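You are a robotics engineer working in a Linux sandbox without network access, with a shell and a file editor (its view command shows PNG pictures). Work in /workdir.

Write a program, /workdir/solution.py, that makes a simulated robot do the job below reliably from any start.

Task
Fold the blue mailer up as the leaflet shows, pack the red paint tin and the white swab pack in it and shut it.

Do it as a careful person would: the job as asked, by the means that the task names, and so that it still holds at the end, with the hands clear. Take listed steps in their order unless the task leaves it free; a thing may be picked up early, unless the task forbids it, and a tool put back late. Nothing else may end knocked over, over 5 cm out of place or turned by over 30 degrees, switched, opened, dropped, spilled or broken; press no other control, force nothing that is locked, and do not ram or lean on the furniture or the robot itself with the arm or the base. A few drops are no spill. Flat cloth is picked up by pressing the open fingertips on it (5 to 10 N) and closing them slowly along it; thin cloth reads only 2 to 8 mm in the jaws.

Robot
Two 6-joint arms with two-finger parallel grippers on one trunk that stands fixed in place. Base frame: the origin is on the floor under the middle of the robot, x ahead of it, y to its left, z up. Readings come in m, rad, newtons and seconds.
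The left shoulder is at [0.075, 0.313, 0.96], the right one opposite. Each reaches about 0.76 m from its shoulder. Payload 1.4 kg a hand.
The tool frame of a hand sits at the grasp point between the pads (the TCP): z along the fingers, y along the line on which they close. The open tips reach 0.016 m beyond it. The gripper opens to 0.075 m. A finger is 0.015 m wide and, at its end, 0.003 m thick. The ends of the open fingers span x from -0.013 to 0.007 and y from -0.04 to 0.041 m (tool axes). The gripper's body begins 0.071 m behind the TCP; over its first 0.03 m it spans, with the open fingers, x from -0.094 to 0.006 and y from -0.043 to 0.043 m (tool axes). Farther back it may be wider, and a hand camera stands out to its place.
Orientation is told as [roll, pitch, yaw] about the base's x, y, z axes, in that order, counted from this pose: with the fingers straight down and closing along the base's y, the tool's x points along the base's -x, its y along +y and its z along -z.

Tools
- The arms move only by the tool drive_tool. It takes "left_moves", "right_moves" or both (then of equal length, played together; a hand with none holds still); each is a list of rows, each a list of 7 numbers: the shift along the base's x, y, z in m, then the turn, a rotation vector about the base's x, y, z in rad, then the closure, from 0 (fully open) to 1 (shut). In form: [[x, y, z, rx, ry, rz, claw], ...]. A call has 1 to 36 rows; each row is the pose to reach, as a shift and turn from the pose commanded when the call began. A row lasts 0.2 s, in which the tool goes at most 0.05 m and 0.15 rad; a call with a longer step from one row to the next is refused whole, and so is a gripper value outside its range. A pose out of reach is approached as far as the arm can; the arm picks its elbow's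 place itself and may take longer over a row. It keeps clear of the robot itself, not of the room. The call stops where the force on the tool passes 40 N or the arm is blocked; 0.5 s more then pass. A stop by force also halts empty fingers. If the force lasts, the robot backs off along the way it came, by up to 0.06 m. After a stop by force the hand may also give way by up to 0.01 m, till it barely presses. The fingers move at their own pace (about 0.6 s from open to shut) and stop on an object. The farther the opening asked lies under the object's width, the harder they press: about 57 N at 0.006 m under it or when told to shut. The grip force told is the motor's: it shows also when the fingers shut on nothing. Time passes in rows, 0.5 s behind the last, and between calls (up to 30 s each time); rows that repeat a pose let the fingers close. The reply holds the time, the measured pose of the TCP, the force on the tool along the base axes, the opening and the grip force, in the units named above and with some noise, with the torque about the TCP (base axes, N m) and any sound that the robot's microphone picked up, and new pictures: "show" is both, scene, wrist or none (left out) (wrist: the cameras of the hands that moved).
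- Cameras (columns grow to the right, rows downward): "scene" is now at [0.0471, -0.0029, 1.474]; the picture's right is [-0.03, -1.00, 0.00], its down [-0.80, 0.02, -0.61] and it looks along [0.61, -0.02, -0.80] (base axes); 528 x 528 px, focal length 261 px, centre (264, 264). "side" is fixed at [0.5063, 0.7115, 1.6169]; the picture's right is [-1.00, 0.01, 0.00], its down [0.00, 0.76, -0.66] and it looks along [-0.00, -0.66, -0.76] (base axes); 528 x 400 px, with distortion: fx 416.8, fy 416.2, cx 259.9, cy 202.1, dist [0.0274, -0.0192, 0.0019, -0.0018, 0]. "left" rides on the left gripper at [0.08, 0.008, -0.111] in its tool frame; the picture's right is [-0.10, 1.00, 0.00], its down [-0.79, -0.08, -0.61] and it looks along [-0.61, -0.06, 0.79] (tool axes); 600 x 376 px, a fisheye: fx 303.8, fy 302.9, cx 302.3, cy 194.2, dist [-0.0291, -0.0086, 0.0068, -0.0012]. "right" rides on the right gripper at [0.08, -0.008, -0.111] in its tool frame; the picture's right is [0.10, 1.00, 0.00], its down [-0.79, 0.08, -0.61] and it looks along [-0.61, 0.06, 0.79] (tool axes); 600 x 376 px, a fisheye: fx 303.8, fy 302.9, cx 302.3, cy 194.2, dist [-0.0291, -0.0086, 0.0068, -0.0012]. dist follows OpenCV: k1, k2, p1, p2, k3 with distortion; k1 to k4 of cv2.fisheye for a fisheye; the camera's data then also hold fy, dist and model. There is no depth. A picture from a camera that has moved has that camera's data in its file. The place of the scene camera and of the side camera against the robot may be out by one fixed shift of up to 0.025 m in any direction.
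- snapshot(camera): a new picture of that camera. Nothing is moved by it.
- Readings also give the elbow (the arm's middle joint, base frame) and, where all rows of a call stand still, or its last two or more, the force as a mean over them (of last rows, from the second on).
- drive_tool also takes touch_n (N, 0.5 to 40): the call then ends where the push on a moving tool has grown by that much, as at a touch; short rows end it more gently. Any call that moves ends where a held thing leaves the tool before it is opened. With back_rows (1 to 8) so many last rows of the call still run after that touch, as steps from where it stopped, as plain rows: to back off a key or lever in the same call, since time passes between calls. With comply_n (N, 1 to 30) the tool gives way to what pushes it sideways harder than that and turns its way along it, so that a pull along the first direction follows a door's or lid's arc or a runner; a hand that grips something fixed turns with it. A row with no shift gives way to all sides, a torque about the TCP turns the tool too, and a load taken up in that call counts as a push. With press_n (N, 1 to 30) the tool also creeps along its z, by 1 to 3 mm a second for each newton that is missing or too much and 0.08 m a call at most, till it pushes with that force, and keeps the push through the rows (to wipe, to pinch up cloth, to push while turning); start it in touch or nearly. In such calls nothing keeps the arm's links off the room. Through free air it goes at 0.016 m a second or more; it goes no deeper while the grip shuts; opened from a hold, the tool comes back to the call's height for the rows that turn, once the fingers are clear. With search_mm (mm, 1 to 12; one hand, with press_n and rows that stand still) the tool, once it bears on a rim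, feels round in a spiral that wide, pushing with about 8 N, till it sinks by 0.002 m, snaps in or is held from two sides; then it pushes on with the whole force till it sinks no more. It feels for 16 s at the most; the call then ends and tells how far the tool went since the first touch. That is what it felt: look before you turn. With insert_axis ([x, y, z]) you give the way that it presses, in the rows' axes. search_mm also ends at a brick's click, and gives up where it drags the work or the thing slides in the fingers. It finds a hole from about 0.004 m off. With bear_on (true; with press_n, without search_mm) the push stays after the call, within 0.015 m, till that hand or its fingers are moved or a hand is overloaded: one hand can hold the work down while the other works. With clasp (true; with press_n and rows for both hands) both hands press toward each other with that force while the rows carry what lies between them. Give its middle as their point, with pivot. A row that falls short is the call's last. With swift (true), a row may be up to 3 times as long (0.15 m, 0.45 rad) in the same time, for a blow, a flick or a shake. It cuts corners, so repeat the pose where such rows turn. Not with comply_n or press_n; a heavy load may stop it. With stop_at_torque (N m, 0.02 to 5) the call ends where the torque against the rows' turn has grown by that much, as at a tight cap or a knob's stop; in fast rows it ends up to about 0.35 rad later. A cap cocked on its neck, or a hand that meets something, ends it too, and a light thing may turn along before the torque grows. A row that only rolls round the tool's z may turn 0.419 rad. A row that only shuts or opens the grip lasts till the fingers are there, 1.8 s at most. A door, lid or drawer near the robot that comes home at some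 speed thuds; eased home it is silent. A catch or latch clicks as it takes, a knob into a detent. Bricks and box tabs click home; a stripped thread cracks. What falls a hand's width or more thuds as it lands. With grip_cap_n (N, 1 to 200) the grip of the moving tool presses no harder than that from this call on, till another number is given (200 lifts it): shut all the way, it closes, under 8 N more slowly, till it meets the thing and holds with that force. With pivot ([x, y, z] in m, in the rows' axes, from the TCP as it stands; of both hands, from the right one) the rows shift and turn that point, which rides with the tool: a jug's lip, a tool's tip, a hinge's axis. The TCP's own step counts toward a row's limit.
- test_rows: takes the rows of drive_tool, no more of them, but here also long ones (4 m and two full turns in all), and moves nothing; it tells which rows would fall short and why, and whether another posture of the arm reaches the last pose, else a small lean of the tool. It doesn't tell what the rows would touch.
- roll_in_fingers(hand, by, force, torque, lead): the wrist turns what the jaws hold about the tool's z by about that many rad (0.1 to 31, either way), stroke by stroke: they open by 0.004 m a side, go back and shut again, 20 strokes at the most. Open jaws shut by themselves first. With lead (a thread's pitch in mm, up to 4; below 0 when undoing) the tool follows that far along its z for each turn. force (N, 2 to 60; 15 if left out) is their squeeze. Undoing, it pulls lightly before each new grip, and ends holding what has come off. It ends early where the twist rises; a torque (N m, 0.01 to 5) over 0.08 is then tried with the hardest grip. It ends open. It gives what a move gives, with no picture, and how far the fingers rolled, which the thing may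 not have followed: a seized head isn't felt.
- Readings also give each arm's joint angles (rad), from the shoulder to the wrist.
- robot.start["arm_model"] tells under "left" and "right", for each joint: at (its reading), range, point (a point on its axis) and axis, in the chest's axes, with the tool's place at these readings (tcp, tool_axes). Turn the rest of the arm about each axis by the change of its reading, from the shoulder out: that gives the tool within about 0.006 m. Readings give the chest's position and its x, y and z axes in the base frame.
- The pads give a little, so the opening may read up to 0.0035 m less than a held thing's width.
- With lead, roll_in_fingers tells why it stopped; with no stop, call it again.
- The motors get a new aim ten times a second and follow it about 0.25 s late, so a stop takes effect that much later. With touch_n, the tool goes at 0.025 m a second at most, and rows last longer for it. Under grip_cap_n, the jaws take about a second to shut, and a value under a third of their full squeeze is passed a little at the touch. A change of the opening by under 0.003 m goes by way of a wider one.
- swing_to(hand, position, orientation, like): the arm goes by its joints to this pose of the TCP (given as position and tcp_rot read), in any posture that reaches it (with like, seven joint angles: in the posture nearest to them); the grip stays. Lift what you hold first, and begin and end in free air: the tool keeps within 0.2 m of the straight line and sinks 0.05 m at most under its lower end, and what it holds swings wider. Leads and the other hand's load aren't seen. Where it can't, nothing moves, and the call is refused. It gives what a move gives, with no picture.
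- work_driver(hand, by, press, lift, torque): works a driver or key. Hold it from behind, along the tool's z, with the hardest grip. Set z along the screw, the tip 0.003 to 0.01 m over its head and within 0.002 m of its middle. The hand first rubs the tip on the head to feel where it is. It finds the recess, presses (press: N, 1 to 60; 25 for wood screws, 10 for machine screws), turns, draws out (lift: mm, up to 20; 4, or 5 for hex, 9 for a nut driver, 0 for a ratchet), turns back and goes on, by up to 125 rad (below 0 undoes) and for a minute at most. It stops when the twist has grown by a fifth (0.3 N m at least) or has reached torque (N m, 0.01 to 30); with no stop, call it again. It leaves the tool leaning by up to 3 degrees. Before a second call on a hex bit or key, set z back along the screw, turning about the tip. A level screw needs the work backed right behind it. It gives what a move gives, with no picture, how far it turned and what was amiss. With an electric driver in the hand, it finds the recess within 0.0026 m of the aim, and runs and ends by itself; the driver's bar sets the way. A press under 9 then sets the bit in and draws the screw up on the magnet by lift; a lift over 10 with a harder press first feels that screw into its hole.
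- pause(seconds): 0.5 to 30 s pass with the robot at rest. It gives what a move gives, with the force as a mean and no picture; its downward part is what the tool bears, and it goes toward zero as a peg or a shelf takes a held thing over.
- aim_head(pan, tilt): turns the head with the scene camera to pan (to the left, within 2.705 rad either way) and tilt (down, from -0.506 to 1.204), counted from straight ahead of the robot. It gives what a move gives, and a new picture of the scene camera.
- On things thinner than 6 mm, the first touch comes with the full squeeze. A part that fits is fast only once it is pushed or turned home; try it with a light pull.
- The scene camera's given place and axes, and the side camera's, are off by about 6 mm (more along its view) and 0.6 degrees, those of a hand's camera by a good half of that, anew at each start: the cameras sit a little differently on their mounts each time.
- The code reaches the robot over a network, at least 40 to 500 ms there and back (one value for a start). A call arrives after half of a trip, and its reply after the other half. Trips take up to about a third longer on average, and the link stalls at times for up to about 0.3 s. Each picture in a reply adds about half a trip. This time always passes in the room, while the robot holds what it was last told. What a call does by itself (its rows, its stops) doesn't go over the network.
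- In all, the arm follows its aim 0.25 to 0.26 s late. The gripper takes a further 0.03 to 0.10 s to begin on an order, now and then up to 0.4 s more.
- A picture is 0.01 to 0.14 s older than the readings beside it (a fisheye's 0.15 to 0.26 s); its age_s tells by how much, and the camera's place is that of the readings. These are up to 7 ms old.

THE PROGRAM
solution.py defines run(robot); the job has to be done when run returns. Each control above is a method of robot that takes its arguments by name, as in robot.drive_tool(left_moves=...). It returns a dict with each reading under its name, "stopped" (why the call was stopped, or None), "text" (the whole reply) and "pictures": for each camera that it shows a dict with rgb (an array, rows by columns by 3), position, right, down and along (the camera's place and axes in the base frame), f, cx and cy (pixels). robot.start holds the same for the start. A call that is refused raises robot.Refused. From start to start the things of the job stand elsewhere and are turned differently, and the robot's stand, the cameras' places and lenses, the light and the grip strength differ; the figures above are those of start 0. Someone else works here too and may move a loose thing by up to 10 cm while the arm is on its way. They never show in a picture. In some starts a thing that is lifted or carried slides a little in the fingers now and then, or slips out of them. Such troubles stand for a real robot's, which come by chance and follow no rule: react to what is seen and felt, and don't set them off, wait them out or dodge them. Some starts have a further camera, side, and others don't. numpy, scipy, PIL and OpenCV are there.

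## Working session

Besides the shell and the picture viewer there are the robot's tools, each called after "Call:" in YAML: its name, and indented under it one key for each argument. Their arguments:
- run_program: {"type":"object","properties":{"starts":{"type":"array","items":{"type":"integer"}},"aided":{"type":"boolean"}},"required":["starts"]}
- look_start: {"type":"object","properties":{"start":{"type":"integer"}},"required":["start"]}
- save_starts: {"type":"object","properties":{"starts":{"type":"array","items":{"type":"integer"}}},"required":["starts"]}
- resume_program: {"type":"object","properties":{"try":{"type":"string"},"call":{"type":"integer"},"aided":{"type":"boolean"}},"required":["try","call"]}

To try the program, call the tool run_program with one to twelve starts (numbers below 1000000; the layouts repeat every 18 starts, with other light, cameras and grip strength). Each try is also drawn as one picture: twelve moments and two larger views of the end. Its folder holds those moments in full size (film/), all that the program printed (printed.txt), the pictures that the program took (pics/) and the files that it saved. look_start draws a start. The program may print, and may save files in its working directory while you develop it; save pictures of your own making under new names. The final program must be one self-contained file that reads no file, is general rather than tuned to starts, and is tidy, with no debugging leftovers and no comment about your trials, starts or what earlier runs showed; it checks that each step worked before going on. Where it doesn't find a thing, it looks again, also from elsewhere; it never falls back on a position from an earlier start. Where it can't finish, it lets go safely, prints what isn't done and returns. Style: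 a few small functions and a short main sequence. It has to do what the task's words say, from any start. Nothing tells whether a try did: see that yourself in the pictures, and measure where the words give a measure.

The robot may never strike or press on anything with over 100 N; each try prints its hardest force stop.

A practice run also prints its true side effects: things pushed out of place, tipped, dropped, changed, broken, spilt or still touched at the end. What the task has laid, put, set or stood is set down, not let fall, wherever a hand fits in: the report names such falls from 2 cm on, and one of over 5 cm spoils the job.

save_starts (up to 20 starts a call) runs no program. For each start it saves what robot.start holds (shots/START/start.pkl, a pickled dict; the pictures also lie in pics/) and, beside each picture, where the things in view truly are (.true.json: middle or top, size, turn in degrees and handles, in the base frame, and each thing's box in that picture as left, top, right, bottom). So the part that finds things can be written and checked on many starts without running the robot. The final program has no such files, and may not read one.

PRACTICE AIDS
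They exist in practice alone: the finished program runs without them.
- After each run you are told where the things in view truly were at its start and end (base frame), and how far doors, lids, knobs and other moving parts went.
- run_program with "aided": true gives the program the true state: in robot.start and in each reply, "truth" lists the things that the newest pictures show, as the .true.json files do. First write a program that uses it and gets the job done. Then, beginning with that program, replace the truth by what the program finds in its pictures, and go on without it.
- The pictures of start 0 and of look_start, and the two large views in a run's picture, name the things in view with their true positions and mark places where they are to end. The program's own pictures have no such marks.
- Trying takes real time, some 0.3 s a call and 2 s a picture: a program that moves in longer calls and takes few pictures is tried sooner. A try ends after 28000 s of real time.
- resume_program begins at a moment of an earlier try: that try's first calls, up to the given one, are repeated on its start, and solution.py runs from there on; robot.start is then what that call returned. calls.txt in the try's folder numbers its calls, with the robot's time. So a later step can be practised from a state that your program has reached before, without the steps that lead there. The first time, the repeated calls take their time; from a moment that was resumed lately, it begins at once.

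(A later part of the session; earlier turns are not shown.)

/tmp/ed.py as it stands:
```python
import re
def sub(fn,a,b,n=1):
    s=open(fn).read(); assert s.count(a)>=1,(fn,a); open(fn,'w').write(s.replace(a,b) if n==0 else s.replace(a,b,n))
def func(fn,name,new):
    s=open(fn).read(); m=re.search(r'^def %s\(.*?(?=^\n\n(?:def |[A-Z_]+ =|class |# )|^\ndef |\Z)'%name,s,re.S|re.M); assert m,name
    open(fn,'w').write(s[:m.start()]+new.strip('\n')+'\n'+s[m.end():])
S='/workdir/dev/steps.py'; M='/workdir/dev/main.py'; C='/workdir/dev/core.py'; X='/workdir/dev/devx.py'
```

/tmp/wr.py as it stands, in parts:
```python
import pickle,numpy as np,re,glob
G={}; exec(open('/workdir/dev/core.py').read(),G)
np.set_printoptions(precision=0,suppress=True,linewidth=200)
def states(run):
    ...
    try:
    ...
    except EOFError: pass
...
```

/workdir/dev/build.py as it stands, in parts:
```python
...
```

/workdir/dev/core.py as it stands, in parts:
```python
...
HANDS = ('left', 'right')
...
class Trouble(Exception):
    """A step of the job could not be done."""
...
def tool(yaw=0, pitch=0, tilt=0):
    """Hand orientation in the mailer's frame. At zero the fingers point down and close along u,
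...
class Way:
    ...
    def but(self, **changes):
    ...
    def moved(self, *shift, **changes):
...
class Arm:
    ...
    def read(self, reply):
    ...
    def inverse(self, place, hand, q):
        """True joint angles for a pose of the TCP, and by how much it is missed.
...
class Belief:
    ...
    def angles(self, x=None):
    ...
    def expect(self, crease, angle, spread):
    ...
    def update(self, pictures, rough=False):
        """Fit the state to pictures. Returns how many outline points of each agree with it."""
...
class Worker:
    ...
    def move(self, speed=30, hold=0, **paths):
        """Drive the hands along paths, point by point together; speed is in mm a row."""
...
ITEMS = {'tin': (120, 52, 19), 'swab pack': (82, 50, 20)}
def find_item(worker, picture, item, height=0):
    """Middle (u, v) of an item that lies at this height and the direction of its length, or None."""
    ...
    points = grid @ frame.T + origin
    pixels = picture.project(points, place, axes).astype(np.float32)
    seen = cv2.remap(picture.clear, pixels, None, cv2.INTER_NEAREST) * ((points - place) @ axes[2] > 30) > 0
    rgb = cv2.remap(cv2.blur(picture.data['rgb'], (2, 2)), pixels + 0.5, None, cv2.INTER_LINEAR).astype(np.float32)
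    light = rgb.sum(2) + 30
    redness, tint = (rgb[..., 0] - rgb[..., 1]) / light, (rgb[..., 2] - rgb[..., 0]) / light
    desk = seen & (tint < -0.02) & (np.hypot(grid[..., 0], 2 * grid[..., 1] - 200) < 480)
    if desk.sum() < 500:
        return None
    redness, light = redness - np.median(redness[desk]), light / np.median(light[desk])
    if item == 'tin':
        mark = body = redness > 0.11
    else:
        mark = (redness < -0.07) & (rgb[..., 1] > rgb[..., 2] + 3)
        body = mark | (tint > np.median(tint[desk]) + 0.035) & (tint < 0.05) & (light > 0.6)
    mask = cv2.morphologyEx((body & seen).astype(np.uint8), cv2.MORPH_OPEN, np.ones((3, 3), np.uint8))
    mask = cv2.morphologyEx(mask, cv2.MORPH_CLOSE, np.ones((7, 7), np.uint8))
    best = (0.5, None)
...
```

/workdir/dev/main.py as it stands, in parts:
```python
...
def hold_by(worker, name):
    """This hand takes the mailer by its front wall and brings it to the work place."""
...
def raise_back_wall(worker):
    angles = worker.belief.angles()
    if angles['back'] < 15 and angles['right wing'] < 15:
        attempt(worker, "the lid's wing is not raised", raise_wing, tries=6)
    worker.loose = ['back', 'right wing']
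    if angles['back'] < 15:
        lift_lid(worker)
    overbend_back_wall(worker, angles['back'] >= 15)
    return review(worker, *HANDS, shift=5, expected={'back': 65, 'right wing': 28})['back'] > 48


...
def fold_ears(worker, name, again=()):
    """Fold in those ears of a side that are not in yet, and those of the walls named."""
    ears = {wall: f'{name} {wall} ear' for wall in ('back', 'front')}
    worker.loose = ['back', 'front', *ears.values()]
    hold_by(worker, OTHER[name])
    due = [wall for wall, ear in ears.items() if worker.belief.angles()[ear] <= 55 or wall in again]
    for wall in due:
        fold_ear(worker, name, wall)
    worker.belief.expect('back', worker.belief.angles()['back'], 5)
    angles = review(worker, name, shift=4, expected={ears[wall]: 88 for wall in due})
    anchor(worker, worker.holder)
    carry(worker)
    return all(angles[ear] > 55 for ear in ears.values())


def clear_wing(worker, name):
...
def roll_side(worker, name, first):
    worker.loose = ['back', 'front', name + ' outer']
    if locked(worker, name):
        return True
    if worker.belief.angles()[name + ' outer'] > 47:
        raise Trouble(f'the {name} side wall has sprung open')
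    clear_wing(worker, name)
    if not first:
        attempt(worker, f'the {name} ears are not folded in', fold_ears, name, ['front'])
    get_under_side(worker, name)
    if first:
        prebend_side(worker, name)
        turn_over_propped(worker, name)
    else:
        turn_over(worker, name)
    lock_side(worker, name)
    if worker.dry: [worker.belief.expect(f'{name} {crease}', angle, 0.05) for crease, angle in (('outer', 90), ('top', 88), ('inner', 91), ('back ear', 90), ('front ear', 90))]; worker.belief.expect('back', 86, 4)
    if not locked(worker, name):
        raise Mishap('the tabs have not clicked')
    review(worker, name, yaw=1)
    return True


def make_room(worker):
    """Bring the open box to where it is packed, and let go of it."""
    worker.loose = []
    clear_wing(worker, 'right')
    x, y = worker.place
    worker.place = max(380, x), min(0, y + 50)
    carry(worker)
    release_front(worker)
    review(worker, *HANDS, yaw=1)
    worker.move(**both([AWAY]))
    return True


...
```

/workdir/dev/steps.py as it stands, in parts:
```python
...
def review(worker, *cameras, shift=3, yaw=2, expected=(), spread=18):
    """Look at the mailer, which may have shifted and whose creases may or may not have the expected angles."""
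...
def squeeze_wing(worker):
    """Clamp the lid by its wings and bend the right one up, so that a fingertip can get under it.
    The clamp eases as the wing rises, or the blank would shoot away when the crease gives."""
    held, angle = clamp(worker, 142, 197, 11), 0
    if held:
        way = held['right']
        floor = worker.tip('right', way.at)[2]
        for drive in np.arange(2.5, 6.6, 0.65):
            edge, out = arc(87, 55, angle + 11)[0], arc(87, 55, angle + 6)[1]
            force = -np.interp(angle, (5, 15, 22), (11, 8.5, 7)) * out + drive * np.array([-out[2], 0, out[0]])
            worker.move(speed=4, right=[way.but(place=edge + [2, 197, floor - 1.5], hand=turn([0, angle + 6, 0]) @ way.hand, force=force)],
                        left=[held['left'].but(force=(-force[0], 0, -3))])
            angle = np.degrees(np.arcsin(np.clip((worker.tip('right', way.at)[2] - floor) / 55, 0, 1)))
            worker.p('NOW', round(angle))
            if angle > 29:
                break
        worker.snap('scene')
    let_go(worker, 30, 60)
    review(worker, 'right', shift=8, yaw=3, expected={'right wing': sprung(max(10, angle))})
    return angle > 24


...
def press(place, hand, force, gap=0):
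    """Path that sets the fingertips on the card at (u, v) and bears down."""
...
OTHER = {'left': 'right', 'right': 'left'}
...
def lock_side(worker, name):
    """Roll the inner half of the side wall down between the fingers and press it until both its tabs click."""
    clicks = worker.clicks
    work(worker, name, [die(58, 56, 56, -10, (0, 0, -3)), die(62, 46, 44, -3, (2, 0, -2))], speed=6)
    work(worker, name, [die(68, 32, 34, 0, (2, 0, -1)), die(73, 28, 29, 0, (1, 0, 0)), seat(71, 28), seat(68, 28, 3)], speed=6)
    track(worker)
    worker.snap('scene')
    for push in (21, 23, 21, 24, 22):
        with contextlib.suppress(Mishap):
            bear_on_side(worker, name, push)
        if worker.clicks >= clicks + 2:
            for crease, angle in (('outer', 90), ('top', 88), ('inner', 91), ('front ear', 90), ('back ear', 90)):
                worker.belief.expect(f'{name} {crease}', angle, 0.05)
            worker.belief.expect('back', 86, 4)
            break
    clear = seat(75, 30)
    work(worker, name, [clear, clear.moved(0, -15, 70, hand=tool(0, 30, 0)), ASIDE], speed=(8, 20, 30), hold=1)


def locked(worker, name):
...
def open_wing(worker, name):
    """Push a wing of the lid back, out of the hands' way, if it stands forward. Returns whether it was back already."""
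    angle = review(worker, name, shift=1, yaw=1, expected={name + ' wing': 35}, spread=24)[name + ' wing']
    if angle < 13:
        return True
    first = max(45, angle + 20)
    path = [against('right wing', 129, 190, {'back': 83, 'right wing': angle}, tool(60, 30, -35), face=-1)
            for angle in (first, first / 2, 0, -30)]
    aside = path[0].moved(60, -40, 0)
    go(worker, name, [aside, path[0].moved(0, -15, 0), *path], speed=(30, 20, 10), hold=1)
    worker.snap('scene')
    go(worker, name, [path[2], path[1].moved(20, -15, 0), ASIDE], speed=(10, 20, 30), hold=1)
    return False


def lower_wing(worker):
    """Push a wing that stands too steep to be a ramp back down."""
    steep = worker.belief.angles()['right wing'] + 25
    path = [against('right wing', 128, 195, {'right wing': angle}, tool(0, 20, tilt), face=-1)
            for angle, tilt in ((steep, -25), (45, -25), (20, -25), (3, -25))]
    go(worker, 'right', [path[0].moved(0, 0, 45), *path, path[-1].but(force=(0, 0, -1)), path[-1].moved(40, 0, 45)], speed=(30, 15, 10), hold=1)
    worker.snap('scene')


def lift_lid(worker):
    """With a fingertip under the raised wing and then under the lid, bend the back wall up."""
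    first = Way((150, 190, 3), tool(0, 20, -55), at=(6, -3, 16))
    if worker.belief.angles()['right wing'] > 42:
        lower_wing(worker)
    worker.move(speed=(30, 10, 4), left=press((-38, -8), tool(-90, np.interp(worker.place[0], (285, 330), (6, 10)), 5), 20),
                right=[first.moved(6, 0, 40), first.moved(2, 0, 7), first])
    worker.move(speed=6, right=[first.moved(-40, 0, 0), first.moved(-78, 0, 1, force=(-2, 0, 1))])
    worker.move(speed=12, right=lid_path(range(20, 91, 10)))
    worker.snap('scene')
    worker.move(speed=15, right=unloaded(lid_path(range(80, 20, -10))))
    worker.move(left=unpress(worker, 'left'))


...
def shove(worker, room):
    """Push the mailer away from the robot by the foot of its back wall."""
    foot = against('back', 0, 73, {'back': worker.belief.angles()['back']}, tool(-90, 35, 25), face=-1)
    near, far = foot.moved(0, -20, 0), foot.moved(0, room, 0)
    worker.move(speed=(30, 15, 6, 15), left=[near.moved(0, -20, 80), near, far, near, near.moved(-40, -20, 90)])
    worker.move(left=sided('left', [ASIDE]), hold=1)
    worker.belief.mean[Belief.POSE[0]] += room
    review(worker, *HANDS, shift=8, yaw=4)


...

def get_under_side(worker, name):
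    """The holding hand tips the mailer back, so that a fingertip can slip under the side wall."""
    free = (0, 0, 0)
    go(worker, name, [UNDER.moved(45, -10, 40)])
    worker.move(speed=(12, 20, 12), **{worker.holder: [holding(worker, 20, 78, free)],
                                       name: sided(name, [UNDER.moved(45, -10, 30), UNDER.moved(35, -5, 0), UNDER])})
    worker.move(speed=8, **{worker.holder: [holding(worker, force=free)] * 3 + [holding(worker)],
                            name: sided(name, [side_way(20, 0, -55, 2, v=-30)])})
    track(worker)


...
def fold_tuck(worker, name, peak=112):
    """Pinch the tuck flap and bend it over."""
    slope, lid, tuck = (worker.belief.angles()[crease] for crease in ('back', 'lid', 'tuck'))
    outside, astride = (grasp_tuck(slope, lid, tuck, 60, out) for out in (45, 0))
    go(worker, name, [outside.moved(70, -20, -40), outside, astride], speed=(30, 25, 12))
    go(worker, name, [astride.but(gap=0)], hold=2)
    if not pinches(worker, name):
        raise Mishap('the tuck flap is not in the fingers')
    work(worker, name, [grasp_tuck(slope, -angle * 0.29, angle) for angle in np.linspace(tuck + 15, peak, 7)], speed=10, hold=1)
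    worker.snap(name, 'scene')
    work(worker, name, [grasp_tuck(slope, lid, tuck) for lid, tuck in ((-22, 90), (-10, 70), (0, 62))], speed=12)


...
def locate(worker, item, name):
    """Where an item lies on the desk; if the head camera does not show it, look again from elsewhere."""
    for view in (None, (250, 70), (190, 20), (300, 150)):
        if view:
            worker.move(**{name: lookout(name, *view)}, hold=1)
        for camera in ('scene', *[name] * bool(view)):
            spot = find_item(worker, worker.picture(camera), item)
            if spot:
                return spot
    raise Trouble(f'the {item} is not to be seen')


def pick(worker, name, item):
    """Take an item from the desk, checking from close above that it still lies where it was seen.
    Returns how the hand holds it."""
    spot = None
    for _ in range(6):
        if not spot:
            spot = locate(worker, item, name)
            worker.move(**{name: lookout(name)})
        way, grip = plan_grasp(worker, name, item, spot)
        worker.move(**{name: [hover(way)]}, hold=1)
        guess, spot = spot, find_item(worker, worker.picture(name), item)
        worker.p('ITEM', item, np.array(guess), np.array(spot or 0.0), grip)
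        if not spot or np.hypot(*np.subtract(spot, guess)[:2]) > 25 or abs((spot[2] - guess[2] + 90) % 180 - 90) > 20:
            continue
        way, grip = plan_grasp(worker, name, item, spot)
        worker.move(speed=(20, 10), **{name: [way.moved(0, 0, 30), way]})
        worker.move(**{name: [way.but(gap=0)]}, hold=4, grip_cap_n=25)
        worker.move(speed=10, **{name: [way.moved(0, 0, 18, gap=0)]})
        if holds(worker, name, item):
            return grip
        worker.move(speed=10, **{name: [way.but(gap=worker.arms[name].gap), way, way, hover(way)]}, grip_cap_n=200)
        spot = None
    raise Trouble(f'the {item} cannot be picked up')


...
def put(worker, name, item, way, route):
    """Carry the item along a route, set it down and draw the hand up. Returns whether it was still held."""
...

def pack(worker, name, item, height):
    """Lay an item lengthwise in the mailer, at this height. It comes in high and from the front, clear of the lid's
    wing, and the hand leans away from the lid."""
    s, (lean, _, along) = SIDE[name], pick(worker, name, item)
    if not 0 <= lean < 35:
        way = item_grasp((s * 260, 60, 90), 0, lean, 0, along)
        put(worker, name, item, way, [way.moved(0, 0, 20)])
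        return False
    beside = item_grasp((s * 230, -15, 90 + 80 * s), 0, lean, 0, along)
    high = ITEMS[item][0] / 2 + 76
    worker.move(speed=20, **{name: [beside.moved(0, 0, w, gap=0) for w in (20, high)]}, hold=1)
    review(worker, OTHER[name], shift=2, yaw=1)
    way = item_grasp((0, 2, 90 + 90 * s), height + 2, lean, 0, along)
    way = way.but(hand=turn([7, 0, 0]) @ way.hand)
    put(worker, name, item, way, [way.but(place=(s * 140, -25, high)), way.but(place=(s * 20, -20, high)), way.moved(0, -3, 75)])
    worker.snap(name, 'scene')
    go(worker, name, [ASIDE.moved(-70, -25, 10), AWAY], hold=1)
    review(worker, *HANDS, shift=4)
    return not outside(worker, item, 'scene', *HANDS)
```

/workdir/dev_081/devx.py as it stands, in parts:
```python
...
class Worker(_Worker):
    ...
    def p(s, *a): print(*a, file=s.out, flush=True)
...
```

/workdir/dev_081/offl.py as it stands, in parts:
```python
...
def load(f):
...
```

```bash
cd /workdir; python3 - <<'E'
exec(open('/tmp/ed.py').read())
sub(M,"""    if worker.dry: [worker.belief.expect(f'{name} {crease}', angle, 0.05) for crease, angle in (('outer', 90), ('top', 88), ('inner', 91), ('back ear', 90), ('front ear', 90))]; worker.belief.expect('back', 86, 4)\n""","")
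sub(S,"        if worker.clicks >= clicks + 2:\n            for crease","        if worker.dry: worker.clicks += 2\n        if worker.clicks >= clicks + 2:\n            for crease")
sub(S,"    if angle < 13:\n        return True\n","    if worker.dry and (name == 'left' or worker.__dict__.setdefault('opened', 0)): angle = 10; worker.belief.expect(name + ' wing', 10, 3)\n    if worker.dry and name == 'right': worker.opened = 1\n    if angle < 13:\n        return True\n")
sub(M,"""    worker.loose = ['back', 'front', name + ' outer']
    if locked(worker, name):""","""    if locked(worker, name):""")
sub(M,"""    get_under_side(worker, name)
    if first:""","""    worker.loose = ['back', 'front', name + ' outer']
    get_under_side(worker, name)
    if first:""")
sub(M,"    hold_by(worker, OTHER[name])\n    for _ in range(3):","    worker.loose = ['front', name + ' wing']\n    hold_by(worker, OTHER[name])\n    for _ in range(3):")
sub(M,"    worker.loose = []\n    clear_wing(worker, 'right')\n","    clear_wing(worker, 'right')\n    worker.loose = []\n")
E
python3 dev/build.py main && python3 dev/dry.py 10 c 2>&1 | sed -n '/roll_side right/,$p' | cut -c1-170 | grep -v "back ear -\|plate 1[0-9]\]$" | head -60; python3 dev/dry.py 15 c 2>&1 | sed -n '/raise_front/,/fold_ears/p' | cut -c1-150
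```

```text
== roll_side right False
leg 358 {'l': [-62, -63, 43], 'r': [210, -30, 27]} {'right outer': 20, 'right top': 0} [r tip/right inner -8]
leg 373 {'r': [58, -7, 56], 'l': [-62, -63, 43]} {} [r finger/right inner -13] [r body/right inner 2]
== make_room
== pack left tin 3
== pack right swab pack 22
== fold_lid_wing right False
leg 446 {'r': [132, 52, 138], 'l': [-62, -62, 43]} {'right wing': 15, 'lid': 2} [r tip/right wing -3]
leg 447 {'r': [128, 37, 137], 'l': [-62, -62, 43]} {'right wing': 30, 'lid': 5} [r tip/right wing -6]
leg 448 {'r': [121, 27, 136], 'l': [-62, -62, 43]} {'right wing': 45, 'lid': 6} [r tip/right wing -6]
leg 449 {'r': [112, 19, 136], 'l': [-62, -62, 43]} {'right wing': 60, 'lid': 6} [r tip/right wing -6]
leg 450 {'r': [98, 13, 136], 'l': [-62, -62, 43]} {'right wing': 80, 'lid': 6} [r tip/right wing -5]
leg 451 {'r': [82, 13, 136], 'l': [-62, -62, 43]} {'right wing': 100, 'lid': 5} [r tip/right wing -3]
leg 453 {'r': [60, 23, 138], 'l': [-62, -62, 43]} {'right wing': 130, 'lid': 3} [r tip/right wing -13]
leg 454 {'r': [51, 32, 138], 'l': [-62, -62, 43]} {'right wing': 145, 'lid': 2} [r tip/right wing -13] [r finger/lid -5] [r finger/tuck -6] [r finger/right wing -4] [r ti
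leg 455 {'r': [45, 41, 138], 'l': [-62, -62, 43]} {'right wing': 158, 'lid': 2} [r tip/lid -5] [r tip/right wing -13] [r finger/lid -5] [r finger/tuck -6] [r finger/right
leg 456 {'r': [42, 50, 138], 'l': [-62, -62, 43]} {'right wing': 170, 'lid': 2} [r tip/lid -5] [r tip/right wing -11] [r finger/lid -5] [r finger/tuck -6] [r finger/right
leg 457 {'r': [42, -4, 138]} {} [r finger/lid -2] [r finger/tuck -4] [r finger/right wing -12]
leg 458 {'r': [122, -4, 153]} {} [r finger/tuck -2]
== fold_lid_wing left True
leg 476 {'l': [-132, 36, 135], 'r': [62, -62, 43]} {'left wing': 15, 'lid': 15} [r body/right wing 5]
leg 477 {'l': [-128, 21, 129], 'r': [62, -62, 43]} {'left wing': 30, 'lid': 19} [r body/right wing 2]
leg 478 {'l': [-121, 13, 128], 'r': [62, -62, 43]} {'left wing': 45, 'lid': 18} [r body/right wing 2]
leg 479 {'l': [-112, 7, 127], 'r': [62, -62, 43]} {'left wing': 60, 'lid': 16} [r body/right wing 3]
leg 481 {'l': [-82, 8, 132], 'r': [62, -62, 43]} {'left wing': 100, 'lid': 9} [l tip/left wing -3]
leg 482 {'l': [-71, 14, 135], 'r': [62, -62, 43]} {'left wing': 115, 'lid': 6} [l tip/left wing -4]
leg 483 {'l': [-60, 22, 137], 'r': [62, -62, 43]} {'left wing': 130, 'lid': 4} [l tip/left wing -12]
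leg 484 {'l': [-51, 32, 138], 'r': [62, -62, 43]} {'left wing': 145, 'lid': 2} [l tip/left wing -13] [l finger/left wing -13]
leg 485 {'l': [-45, 41, 138], 'r': [62, -62, 43]} {'left wing': 158, 'lid': 2} [l tip/left wing -13] [l finger/left wing -13]
leg 486 {'l': [-42, 50, 138], 'r': [62, -62, 43]} {'left wing': 170, 'lid': 2} [l tip/lid -10] [l tip/left wing -12] [l finger/lid -10] [l finger/tuck -6] [l finger/left 
leg 487 {'l': [-42, -4, 138]} {} [l finger/left wing -12]
== fold_tuck_flap
leg 493 {'l': [-55, 59, 181]} {'lid': 3, 'tuck': 0} [l tip/tuck -8] [l finger/tuck -9]
leg 494 {'l': [-55, 74, 181], 'r': [62, -62, 43]} {'lid': -4, 'tuck': 15} [l tip/tuck -8] [l finger/tuck -9]
leg 495 {'l': [-55, 83, 179], 'r': [62, -62, 43]} {'lid': -9, 'tuck': 31} [l tip/tuck -8] [l finger/tuck -9]
leg 496 {'l': [-55, 92, 177], 'r': [62, -62, 43]} {'lid': -14, 'tuck': 47} [l tip/tuck -8] [l finger/tuck -9]
leg 497 {'l': [-55, 101, 174], 'r': [62, -62, 43]} {'lid': -18, 'tuck': 64} [l tip/tuck -8] [l finger/tuck -9]
leg 498 {'l': [-55, 110, 171], 'r': [62, -62, 43]} {'lid': -23, 'tuck': 80} [l tip/tuck -8] [l finger/tuck -9]
leg 499 {'l': [-55, 118, 166], 'r': [62, -62, 43]} {'lid': -28, 'tuck': 96} [l tip/tuck -8] [l finger/tuck -9]
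leg 500 {'l': [-55, 126, 161], 'r': [62, -62, 43]} {'lid': -32, 'tuck': 112} [l tip/tuck -8] [l finger/tuck -9] [l finger/left wing -5]
leg 501 {'l': [-55, 108, 172], 'r': [62, -62, 43]} {'lid': -22, 'tuck': 90} [l tip/tuck -8] [l finger/tuck -9]
leg 502 {'l': [-55, 85, 179], 'r': [62, -62, 43]} {'lid': -10, 'tuck': 70} [l tip/tuck -8] [l finger/tuck -9]
leg 503 {'l': [-55, 65, 181], 'r': [62, -62, 43]} {'lid': 0, 'tuck': 62} [l tip/tuck -8] [l finger/tuck -9]
leg 510 {'l': [-55, 35, 179]} {'lid': 12, 'tuck': 56} [l tip/tuck -3]
leg 513 {'l': [-55, -21, 149]} {'lid': 44, 'tuck': 24} [l plate 7]
leg 516 {'l': [-55, 27, 177]} {'lid': 16, 'tuck': 56} [l tip/tuck -3]
leg 517 {'l': [-55, 27, 177]} {'lid': 16, 'tuck': 56} [l tip/tuck -3]
== shut
leg 524 {'l': [0, 82, 50]} {} [l joint2 4]
leg 528 {'r': [0, -12, 188]} {'lid': 20, 'tuck': 50} [r tip/tuck -8]
leg 529 {'r': [0, -22, 168], 'l': [0, 67, 50]} {'lid': 24, 'tuck': 75, 'back': 90} [r tip/tuck -6]
leg 532 {'r': [0, 19, 139], 'l': [0, 67, 50]} {'lid': 30, 'tuck': 116, 'back': 90} [r tip/tuck -4]
leg 533 {'r': [-0, 9, 133], 'l': [0, 67, 50]} {'back': 90} [r tip/lid -8] [r tip/tuck -8] [r finger/lid -4] [r finger/tuck -13]
leg 534 {'r': [-0, 0, 125], 'l': [0, 67, 50]} {'back': 90} [r finger/tuck -13]
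leg 535 {'r': [-0, -7, 116], 'l': [0, 67, 50]} {'back': 90} [r finger/tuck -13] [r body/tuck 4]
leg 536 {'r': [-0, -13, 108], 'l': [0, 67, 50]} {'back': 90} [r finger/tuck -13] [r body/tuck 3]
leg 538 {'r': [-0, -19, 95], 'l': [0, 67, 50]} {'back': 90} [r plate 2]
leg 539 {'r': [0, -27, 94], 'l': [0, 67, 50]} {'lid': 73, 'back': 90} [r finger/tuck -13] [r body/tuck 5] [r finger/lid -2] [r tip/lid -11] [r tip/tuck -11]
leg 540 {'r': [0, -28, 88], 'l': [0, 67, 50]} {'lid': 77, 'back': 90} [r tip/tuck -13]
leg 541 {'r': [0, -30, 79], 'l': [0, 67, 50]} {'lid': 83, 'back': 90} [r tip/tuck -7] [r tip/lid -10]
== raise_front_wall
leg 106 {'l': [0, 41, 16]} {} [l plate -6]
leg 107 {'l': [0, 87, 16]} {} [l plate 9] [l tip/back -13] [l finger/back -6]
leg 108 {'l': [0, 41, 16]} {} [l tip/back -13] [l plate -6]
leg 109 {'l': [-40, 21, 106]} {} [l plate 14]
leg 120 {'r': [45, 228, 7]} {} [r finger/lid -13] [r finger/tuck -13] [r body/lid -13] [r body/tuck -13] [r body/right wing -10] [r cam/right wing -12
leg 121 {'r': [45, 228, 57]} {} [r body/lid -10] [r body/tuck -13] [r body/right wing -2]
leg 122 {'r': [220, 110, 150]} {} [r body/lid -13] [r body/tuck -13] [r body/right wing -11] [r finger/tuck -9]
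== fold_ears right
```

```bash
cd /workdir; python3 - <<'E'
exec(open('/tmp/ed.py').read())
sub(S,"tool(-90, 35, 25), face=-1)\n    near, far = foot.moved(0, -20, 0)","tool(-90, 20, 20), face=-1)\n    near, far = foot.moved(0, -14, 0)")
sub(S,"near.moved(0, -20, 80), near, far, near, near.moved(-40, -20, 90)","near.moved(-20, -10, 80), near, far, near, near.moved(-40, -10, 90)")
func(S,'outside','''
def outside(worker, item):
    """Whether the last pictures show the item lying on the desk outside the mailer."""
    spots = (find_item(worker, picture, item) for picture in worker.pictures)
    return any(spot and (abs(spot[0]) > 100 or abs(spot[1]) > 65) for spot in spots)
''')
sub(S,"outside(worker, item, 'scene', *HANDS)","outside(worker, item)")
sub(S,"    outside, astride = (grasp_tuck","    beside, astride = (grasp_tuck")
sub(S,"[outside.moved(70, -20, -40), outside, astride]","[beside.moved(70, -20, -40), beside, astride]")
E
cat > /tmp/o2.py <<'E'
import sys; sys.path.insert(0,'/workdir/dev')
from offl import *
class W:
    def frame(s): return s.belief.frame()
for s,t in ((3,497),(18,439),(32,458),(23,504),(17,628),(27,642),(29,412),(2,536),(3,636),(17,795),(27,805),(18,566),(29,545)):
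    f=min(glob.glob(f'/workdir/runs/081_start{s}/look*.pkl'),key=lambda f:abs(float(f.split('look')[1].split('_')[0])-t))
    B,P,d=load(f); B.mean=d['after']; w=W(); w.belief=B
    print(s,t,*[(it[:3],p.name[0],np.round(r).tolist()) for it in ITEMS for p in P for r in [find_item(w,p,it)] if r])
E
python3 /tmp/o2.py; python3 dev/build.py main && python3 dev/dry.py 15 c 2>&1 | sed -n '/raise_front/,/fold_ears/p' | cut -c1-150 | head -5; for s in 5 14 ; do python3 dev/dry.py $s q; done
```

```text
3 497 ('tin', 's', [-27.0, -16.0, 147.0]) ('swa', 's', [5.0, 18.0, 180.0])
18 439 ('tin', 's', [-12.0, -4.0, 174.0]) ('swa', 's', [5.0, 12.0, 180.0])
32 458 ('tin', 's', [-21.0, -19.0, 153.0]) ('swa', 's', [2.0, 15.0, 180.0])
23 504 ('tin', 's', [-6.0, -9.0, 179.0]) ('swa', 's', [-4.0, 32.0, 180.0])
17 628 ('tin', 'l', [26.0, -7.0, 180.0]) ('tin', 's', [-7.0, -2.0, 179.0])
27 642 ('tin', 's', [-16.0, 0.0, 178.0])
29 412 ('tin', 'l', [-157.0, 2.0, 179.0]) ('tin', 's', [-164.0, 4.0, 180.0])
2 536 ('tin', 'l', [23.0, 2.0, 177.0]) ('tin', 's', [-8.0, 5.0, 180.0])
3 636
17 795
27 805
18 566
29 545 ('tin', 'l', [-160.0, -9.0, 3.0]) ('tin', 's', [-168.0, -10.0, 2.0])
== raise_front_wall
leg 107 {'l': [0, 87, 16]} {} [l tip/back -11] [l finger/back -10] [l body/lid 2]
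leg 108 {'l': [0, 47, 16]} {} [l tip/back -11]
leg 120 {'r': [45, 228, 7]} {} [r finger/lid -13] [r finger/tuck -13] [r body/lid -13] [r body/tuck -13] [r body/right wing -10] [r cam/right wing -12
leg 121 {'r': [45, 228, 57]} {} [r body/lid -10] [r body/tuck -13] [r body/right wing -2]
time 539
time 539
```

```bash
cd /workdir; python3 - <<'E'
exec(open('/tmp/ed.py').read())
s=open(S).read(); a=s.index('def outside('); b=s.index('def pack('); open(S,'w').write(s[:a]+s[b:])
sub(S,"    raise Trouble(f'the {item} is not to be seen')\n","    return None\n")
sub(S,"            spot = locate(worker, item, name)\n","            spot = locate(worker, item, name)\n            if not spot:\n                raise Trouble(f'the {item} is not to be seen')\n")
sub(S,"    put(worker, name, item, way, [way.but(place=(s * 140, -25, high)), way.but(place=(s * 20, -20, high)), way.moved(0, -3, 75)])\n",
 "    route = [way.but(place=(s * 140, -25, high)), way.but(place=(s * 20, -20, high)), way.moved(0, -3, 75)]\n    held = put(worker, name, item, way, route)\n")
sub(S,"    review(worker, *HANDS, shift=4)\n    return not outside(worker, item)\n","""    review(worker, *HANDS, shift=4)
    spot = locate(worker, item, name)
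    worker.p('PACKED', item, held, spot and np.array(spot))
    return abs(spot[0]) < 80 and abs(spot[1]) < 55 if spot else held
""")
E
for s in 6 17 27 23; do echo "== $s"; grep -v '^t=' runs/081_start$s/out.txt | sed -n '/== raise_back/,/== raise_front/p' | cut -c1-110 | tr '\n' ';' | sed 's/;NOW//g; s/\[[0-9,]*\]0\.[0-9]*//g; s/  */ /g'; echo; done; for s in 33 18 27 23 32 29 2 3 6 28 12 17; do echo -n "$s: "; grep -c 'AGAIN\|MISHAP' runs/081_start$s/out.txt | tr '\n' ' '; done
```

```text
== 6
== raise_back_wall;SPAN -4;LOOK 76 lrs [349. 1. -89.] T 354 1 -89.0 ;SPAN -6; >> stopped in row 3 (right hand): the arm was blocked (hand on something outside); the commanded pose is no;MISHAP a hand was stopped;LOOK 100 lrs [346. 3. -89.] T 351 2 -89.0 ;SPAN -8; >> stopped in row 3 (right hand): the arm was blocked (hand on something outside); the commanded pose is no;MISHAP a hand was stopped;LOOK 126 lrs [343. 6. -89.] T 348 4 -88.0 ;SPAN -7; >> stopped in row 3 (right hand): the arm was blocked (hand on something outside); the commanded pose is no;MISHAP a hand was stopped;LOOK 152 lrs [340. 6. -89.] T 345 5 -88.0 ;SPAN -8; >> stopped in row 3 (right hand): the arm was blocked (hand on something outside); the commanded pose is no;MISHAP a hand was stopped;LOOK 179 lrs [338. 8. -89.] T 343 7 -89.0 ;SPAN -7; >> stopped in row 3 (right hand): the arm was blocked (hand on something outside); the commanded pose is no;MISHAP a hand was stopped;LOOK 205 lrs [334. 12. -90.] T 340 11 -90.0 ;SPAN -3;LOOK 218 lrs [341. 1. -90.] T 347 0 -90.0 ;SPAN -7 14 44;SNAP 229 335 -49 -88.0 rw=137;LOOK 231 rs [328. -44. -86.] T 333 -46 -86.0 rw=71/71;SPAN -3;LOOK 243 lrs [343. -1. -90.] T 349 -1 -90.0 ;SNAP 251 354 -10 -94.0 rw=41;SNAP 266 366 -1 -85.0 back=91 lid=6 rw=57;SNAP 285 366 0 -85.0 back=140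 lbe=-7 lid=14 rbe=-6;LOOK 299 lrs [360. -1. -85.] T 366 0 -85.0 lbe=-0/-1 rbe=0/-1;== raise_front_wall;
== 17
== raise_back_wall;SPAN -4;LOOK 90 lrs [349. -49. -89.] T 352 -52 -90.0 ;SPAN -8 14 41;SNAP 103 326 -90 -100.0 rw=2;LOOK 106 rs [323. -87. -99.] T 326 -90 -100.0 ;SPAN -3;LOOK 119 lrs [346. -54. -89.] T 349 -57 -90.0 ;AGAIN the lid's wing is not raised;SPAN -8 21 52;SNAP 133 329 -97 -93.0 rw=71;LOOK 136 rs [327. -94. -93.] T 329 -97 -93.0 ;SPAN -4;LOOK 149 lrs [344. -55. -89.] T 347 -58 -89.0 ;SNAP 159 352 -69 -95.0 rw=43;SNAP 174 352 -69 -95.0 rw=48;SNAP 194 352 -69 -95.0 ;LOOK 210 lrs [348. -66. -95.] T 352 -69 -95.0 rw=53/48;AGAIN the back wall is not raised;SNAP 220 352 -73 -98.0 rw=30;SNAP 235 359 -68 -93.0 back=85 lid=7 rw=50;SNAP 254 359 -68 -92.0 back=140 lbe=-6 lid=9 rbe=-6 rw=47;LOOK 270 lrs [355. -66. -92.] T 359 -68 -92.0 lbe=0/-1 rbe=0/-1;== raise_front_wall;
== 27
== raise_back_wall;SPAN -3;LOOK 107 lrs [292. 4. -94.] T 304 0 -94.0 ;SPAN -10 15 48;SNAP 119 283 -22 -102.0 rw=4;LOOK 122 rs [ 271. -19. -102.] T 283 -22 -102.0 rw=0/4;SPAN -4;LOOK 135 lrs [289. -1. -91.] T 301 -4 -91.0 ;AGAIN the lid's wing is not raised;SPAN -10 23 51;SNAP 149 293 -56 -93.0 rw=73;LOOK 152 rs [281. -52. -93.] T 293 -56 -93.0 ;SPAN -5;LOOK 165 lrs [290. -4. -89.] T 303 -7 -90.0 ;SNAP 174 306 -19 -95.0 rw=41;SNAP 190 306 -19 -95.0 rw=44;SNAP 210 306 -19 -95.0 ;LOOK 225 lrs [294. -15. -94.] T 306 -19 -95.0 rw=49/44;AGAIN the back wall is not raised;SNAP 236 305 -23 -96.0 rw=27;SNAP 250 313 -16 -90.0 back=87 lid=6 rw=48;SNAP 270 313 -16 -90.0 back=141 lbe=-8 lid=12 rbe=-7 rw=44;LOOK 285 lrs [301. -12. -89.] T 313 -16 -90.0 lbe=-0/-1 rbe=0/-1;== raise_front_wall;
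== 23
== raise_back_wall;SPAN -3;LOOK 91 lrs [ 351. -116. -91.] T 349 -116 -90.0 ;SPAN -4 11 20 36;SNAP 106 347 -120 -90.0 rw=36;LOOK 108 rs [ 349. -122. -91.] T 346 -122 -90.0 rw=11/14;SNAP 125 350 -119 -87.0 back=85 lid=6 rw=27;SNAP 145 349 -118 -87.0 back=139 lbe=-6 lid=9 rbe=-5;LOOK 160 lrs [ 351. -119. -88.] T 349 -118 -87.0 lbe=0/-1 rbe=0/-1;== raise_front_wall;
33: 4 18: 0 27: 3 23: 0 32: 0 29: 0 2: 6 3: 0 6: 5 28: 4 12: 0 17: 2 
```

```bash
cd /workdir; sed -n '/^LOOK 76/,/^LOOK 100/p' runs/081_start6/out.txt | cut -c1-140 | head -7;  sed -n '/^LOOK 218/,/^LOOK 231/p' runs/081_start6/out.txt | cut -c1-140; for s in 17 27; do sed -n '/== raise_back/,$p' runs/081_start$s/out.txt | grep -m1 -B3 -A3 'NOW' | cut -c1-140;done; for s in 18 32 29 2 3 28 12; do grep -v '^t=' runs/081_start$s/out.txt | sed -n '/== raise_back/,/== raise_front/p' | grep -o 'SPAN.*\|NOW.*\|rw=[0-9/]*' | tr '\n' ' ' | sed 's/NOW //g'; echo; done; grep -h 'blocked' runs/081_start6/out.txt | head -1
```

```text
LOOK 76 lrs [167,141,269]0.97 [349.   1. -89.] T 354 1 -89.0 
t=81.0/142 L -150,198,2 e 0,1,2 F 1,0,-5 w45.6 R 151,197,1 e 1,0,1 F 2,0,-4 w45.8
t=83.0/147 L -142,194,1 e 2,-3,1 F 14,3,-4 w46.8 R 136,193,0 e -8,-4,1 F -13,5,-2 w46.8
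SPAN -6
t=84.8/151 L -125,198,6 e 0,0,0 F 0,-1,-2 w45.8 R 120,193,16 e 0,0,0 F -1,1,1 w45.8
   >> stopped in row 3 (right hand): the arm was blocked (hand on something outside); the commanded pose is now the measured one []
MISHAP a hand was stopped
LOOK 218 lrs [172,167,273]0.97 [341.   1. -90.] T 347 0 -90.0 
t=223.2/371 L -152,196,1 e -2,-1,1 F 0,3,-5 w45.9 R 149,197,1 e -1,0,1 F 0,-1,-4 w45.8
t=225.2/375 L -141,194,1 e 3,-3,1 F 13,3,-4 w47.0 R 136,194,1 e -8,-2,1 F -12,3,-4 w46.9
SPAN -7
t=226.6/379 L -141,193,1 e 3,-4,1 F 13,2,-4 w47.0 R 136,197,14 e -7,0,3 F -9,-7,2 w46.9
NOW 14
t=228.6/383 L -109,185,1 e 35,-12,1 F 4,2,-2 w46.2 R 94,190,39 e -45,-7,15 F -1,-2,0 w46.1
NOW 44
SNAP 229 335 -49 -88.0 rw=137
t=231.0/390 L -138,184,60 e 0,-1,-1 F 0,0,2 w46.1 R 121,189,98 e -3,0,-1 F 0,2,1 w45.9
LOOK 231 rs [80,275]0.96 [328. -44. -86.] T 333 -46 -86.0 rw=71/71
t=98.7/170 L -142,194,0 e 2,-3,0 F 14,1,0 w46.8 R 133,194,2 e -11,-3,2 F -13,3,-4 w46.8
SPAN -8
t=100.5/174 L -142,193,0 e 2,-4,1 F 14,2,-5 w46.8 R 135,193,15 e -8,-4,3 F -8,-5,3 w46.8
NOW 14
t=102.8/179 L -75,179,3 e 69,-18,4 F -1,1,-1 w45.8 R 78,181,37 e -61,-16,13 F 1,-2,1 w45.8
NOW 41
SNAP 103 326 -90 -100.0 rw=2
t=114.9/189 L -138,194,-1 e 6,-3,-1 F 14,4,-3 w47.0 R 136,193,2 e -8,-4,2 F -13,1,-3 w47.0
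SPAN -10
t=116.7/195 L -137,194,-1 e 7,-3,-1 F 12,0,-3 w47.0 R 136,190,16 e -7,-6,4 F -8,-2,1 w46.8
NOW 15
t=119.1/200 L -90,183,-1 e 54,-14,-1 F 1,2,-1 w46.1 R 90,187,43 e -48,-10,17 F 1,-5,2 w46.1
NOW 48
SNAP 119 283 -22 -102.0 rw=4
SPAN -4 SPAN -7 11 45 rw=11 rw=25 
SPAN -3 SPAN -5 SPAN -9 9 20 51 rw=10 SPAN -6 rw=26 rw=31/25 
SPAN -2 SPAN -4 13 25 50 rw=49 rw=20/21 rw=26 rw=30/25 
SPAN -2 SPAN -5 13 90 rw=53 rw=45/48 SPAN -1 rw=27 rw=25 rw=38 
SPAN -5 SPAN -9 14 49 rw=12 SPAN -5 rw=25 
SPAN -2 SPAN -7 15 56 rw=11 SPAN -4 rw=26 
SPAN -3 SPAN -8 11 38 rw=39 rw=15/16 rw=27 rw=31/26 
   >> stopped in row 3 (right hand): the arm was blocked (hand on something outside); the commanded pose is now the measured one []
```

```bash
cd /workdir; cat > /tmp/bl.py <<'E'
exec(open('/tmp/wr.py').read().split('for s,h,t')[0])
for s in (6,17,27,18,32,29,2,3,28,12,23,33):
    st=states(f'081_start{s}'); out=[]
    for k,v in st.items():
        d=pickle.loads(v)
        for h in ('left','right'):
            a=G['Arm'].__new__(G['Arm']); a.__dict__.update(d[h]); e=np.linalg.norm(a.aim[0]-a.read_pose[0])
            if e>62 and h=='right' and k<300:
                q=a.inverse(a.aim[0],a.aim[1],a.reading)[0]; out.append(f'{k:.0f}:{e:.0f}/{np.linalg.norm(G["turn_of"](a.aim[1]@a.read_pose[1].T)):.0f}/j{np.abs(q-a.reading).argmax()}={np.abs(q-a.reading).max():.1f}')
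    print(s,*out[:9])
E
python3 /tmp/bl.py
```

```text
6 83:70/13/j4=10.1 109:70/12/j4=9.6 135:72/12/j4=9.6 161:70/12/j4=9.8 188:70/12/j4=9.8 225:69/12/j4=9.7 227:79/16/j4=12.2
17 99:68/11/j4=9.3 100:74/15/j4=12.3 128:80/14/j4=11.4 130:78/16/j4=13.1
27 115:62/11/j4=8.9 117:70/15/j4=11.4 144:67/12/j4=10.1 146:66/14/j4=11.4
18 88:80/13/j4=10.3 90:90/17/j4=12.9
32 91:79/14/j4=10.6 93:89/17/j4=13.6 94:76/15/j4=12.4
29 73:66/12/j4=10.0 74:72/15/j4=12.9
2 90:73/12/j4=9.8 92:83/16/j4=12.6
3 111:73/13/j4=9.8 112:82/16/j4=12.2
28 97:75/13/j4=10.8 98:83/17/j4=13.4
12 102:80/13/j4=10.5 104:87/17/j4=13.7 106:64/13/j4=11.2
23 100:79/13/j4=11.3 102:79/16/j4=14.5 104:68/14/j4=12.4
33 77:64/12/j4=10.9 78:69/15/j4=13.1
```

```bash
cd /workdir; python3 - <<'E'
exec(open('/tmp/ed.py').read())
sub(S,"            worker.move(speed=4, right=[way.but(place=edge","            worker.move(speed=2.6, right=[way.but(place=edge")
sub(S,"""    if worker.belief.angles()['right wing'] > 42:
        lower_wing(worker)
    worker.move(speed=(30, 10, 4), left=press((-38, -8), tool(-90, np.interp(worker.place[0], (285, 330), (6, 10)), 5), 20),
                right=[first.moved(6, 0, 40), first.moved(2, 0, 7), first])
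""","""    worker.move(speed=(30, 10, 4), left=press((-38, -8), tool(-90, np.interp(worker.place[0], (285, 330), (6, 10)), 5), 20))
    if worker.belief.angles()['right wing'] > 36:
        lower_wing(worker)
    worker.move(speed=(30, 10, 4), right=[first.moved(6, 0, 40), first.moved(2, 0, 7), first])
""")
sub(S,"for angle, tilt in ((steep, -25), (45, -25), (20, -25), (3, -25))]","for angle, tilt in ((steep, -25), (45, -25), (20, -25), (1, -25))]")
sub(S,"path[-1].but(force=(0, 0, -1))","path[-1].but(force=(0, 0, -3))")
sub(M,"raise_wing, tries=6)","raise_wing, tries=8)")
E
python3 dev/build.py main GUARD=48 && for s in 15 3; do python3 dev/dry.py $s q; done
```

```text
time 559
time 543
```

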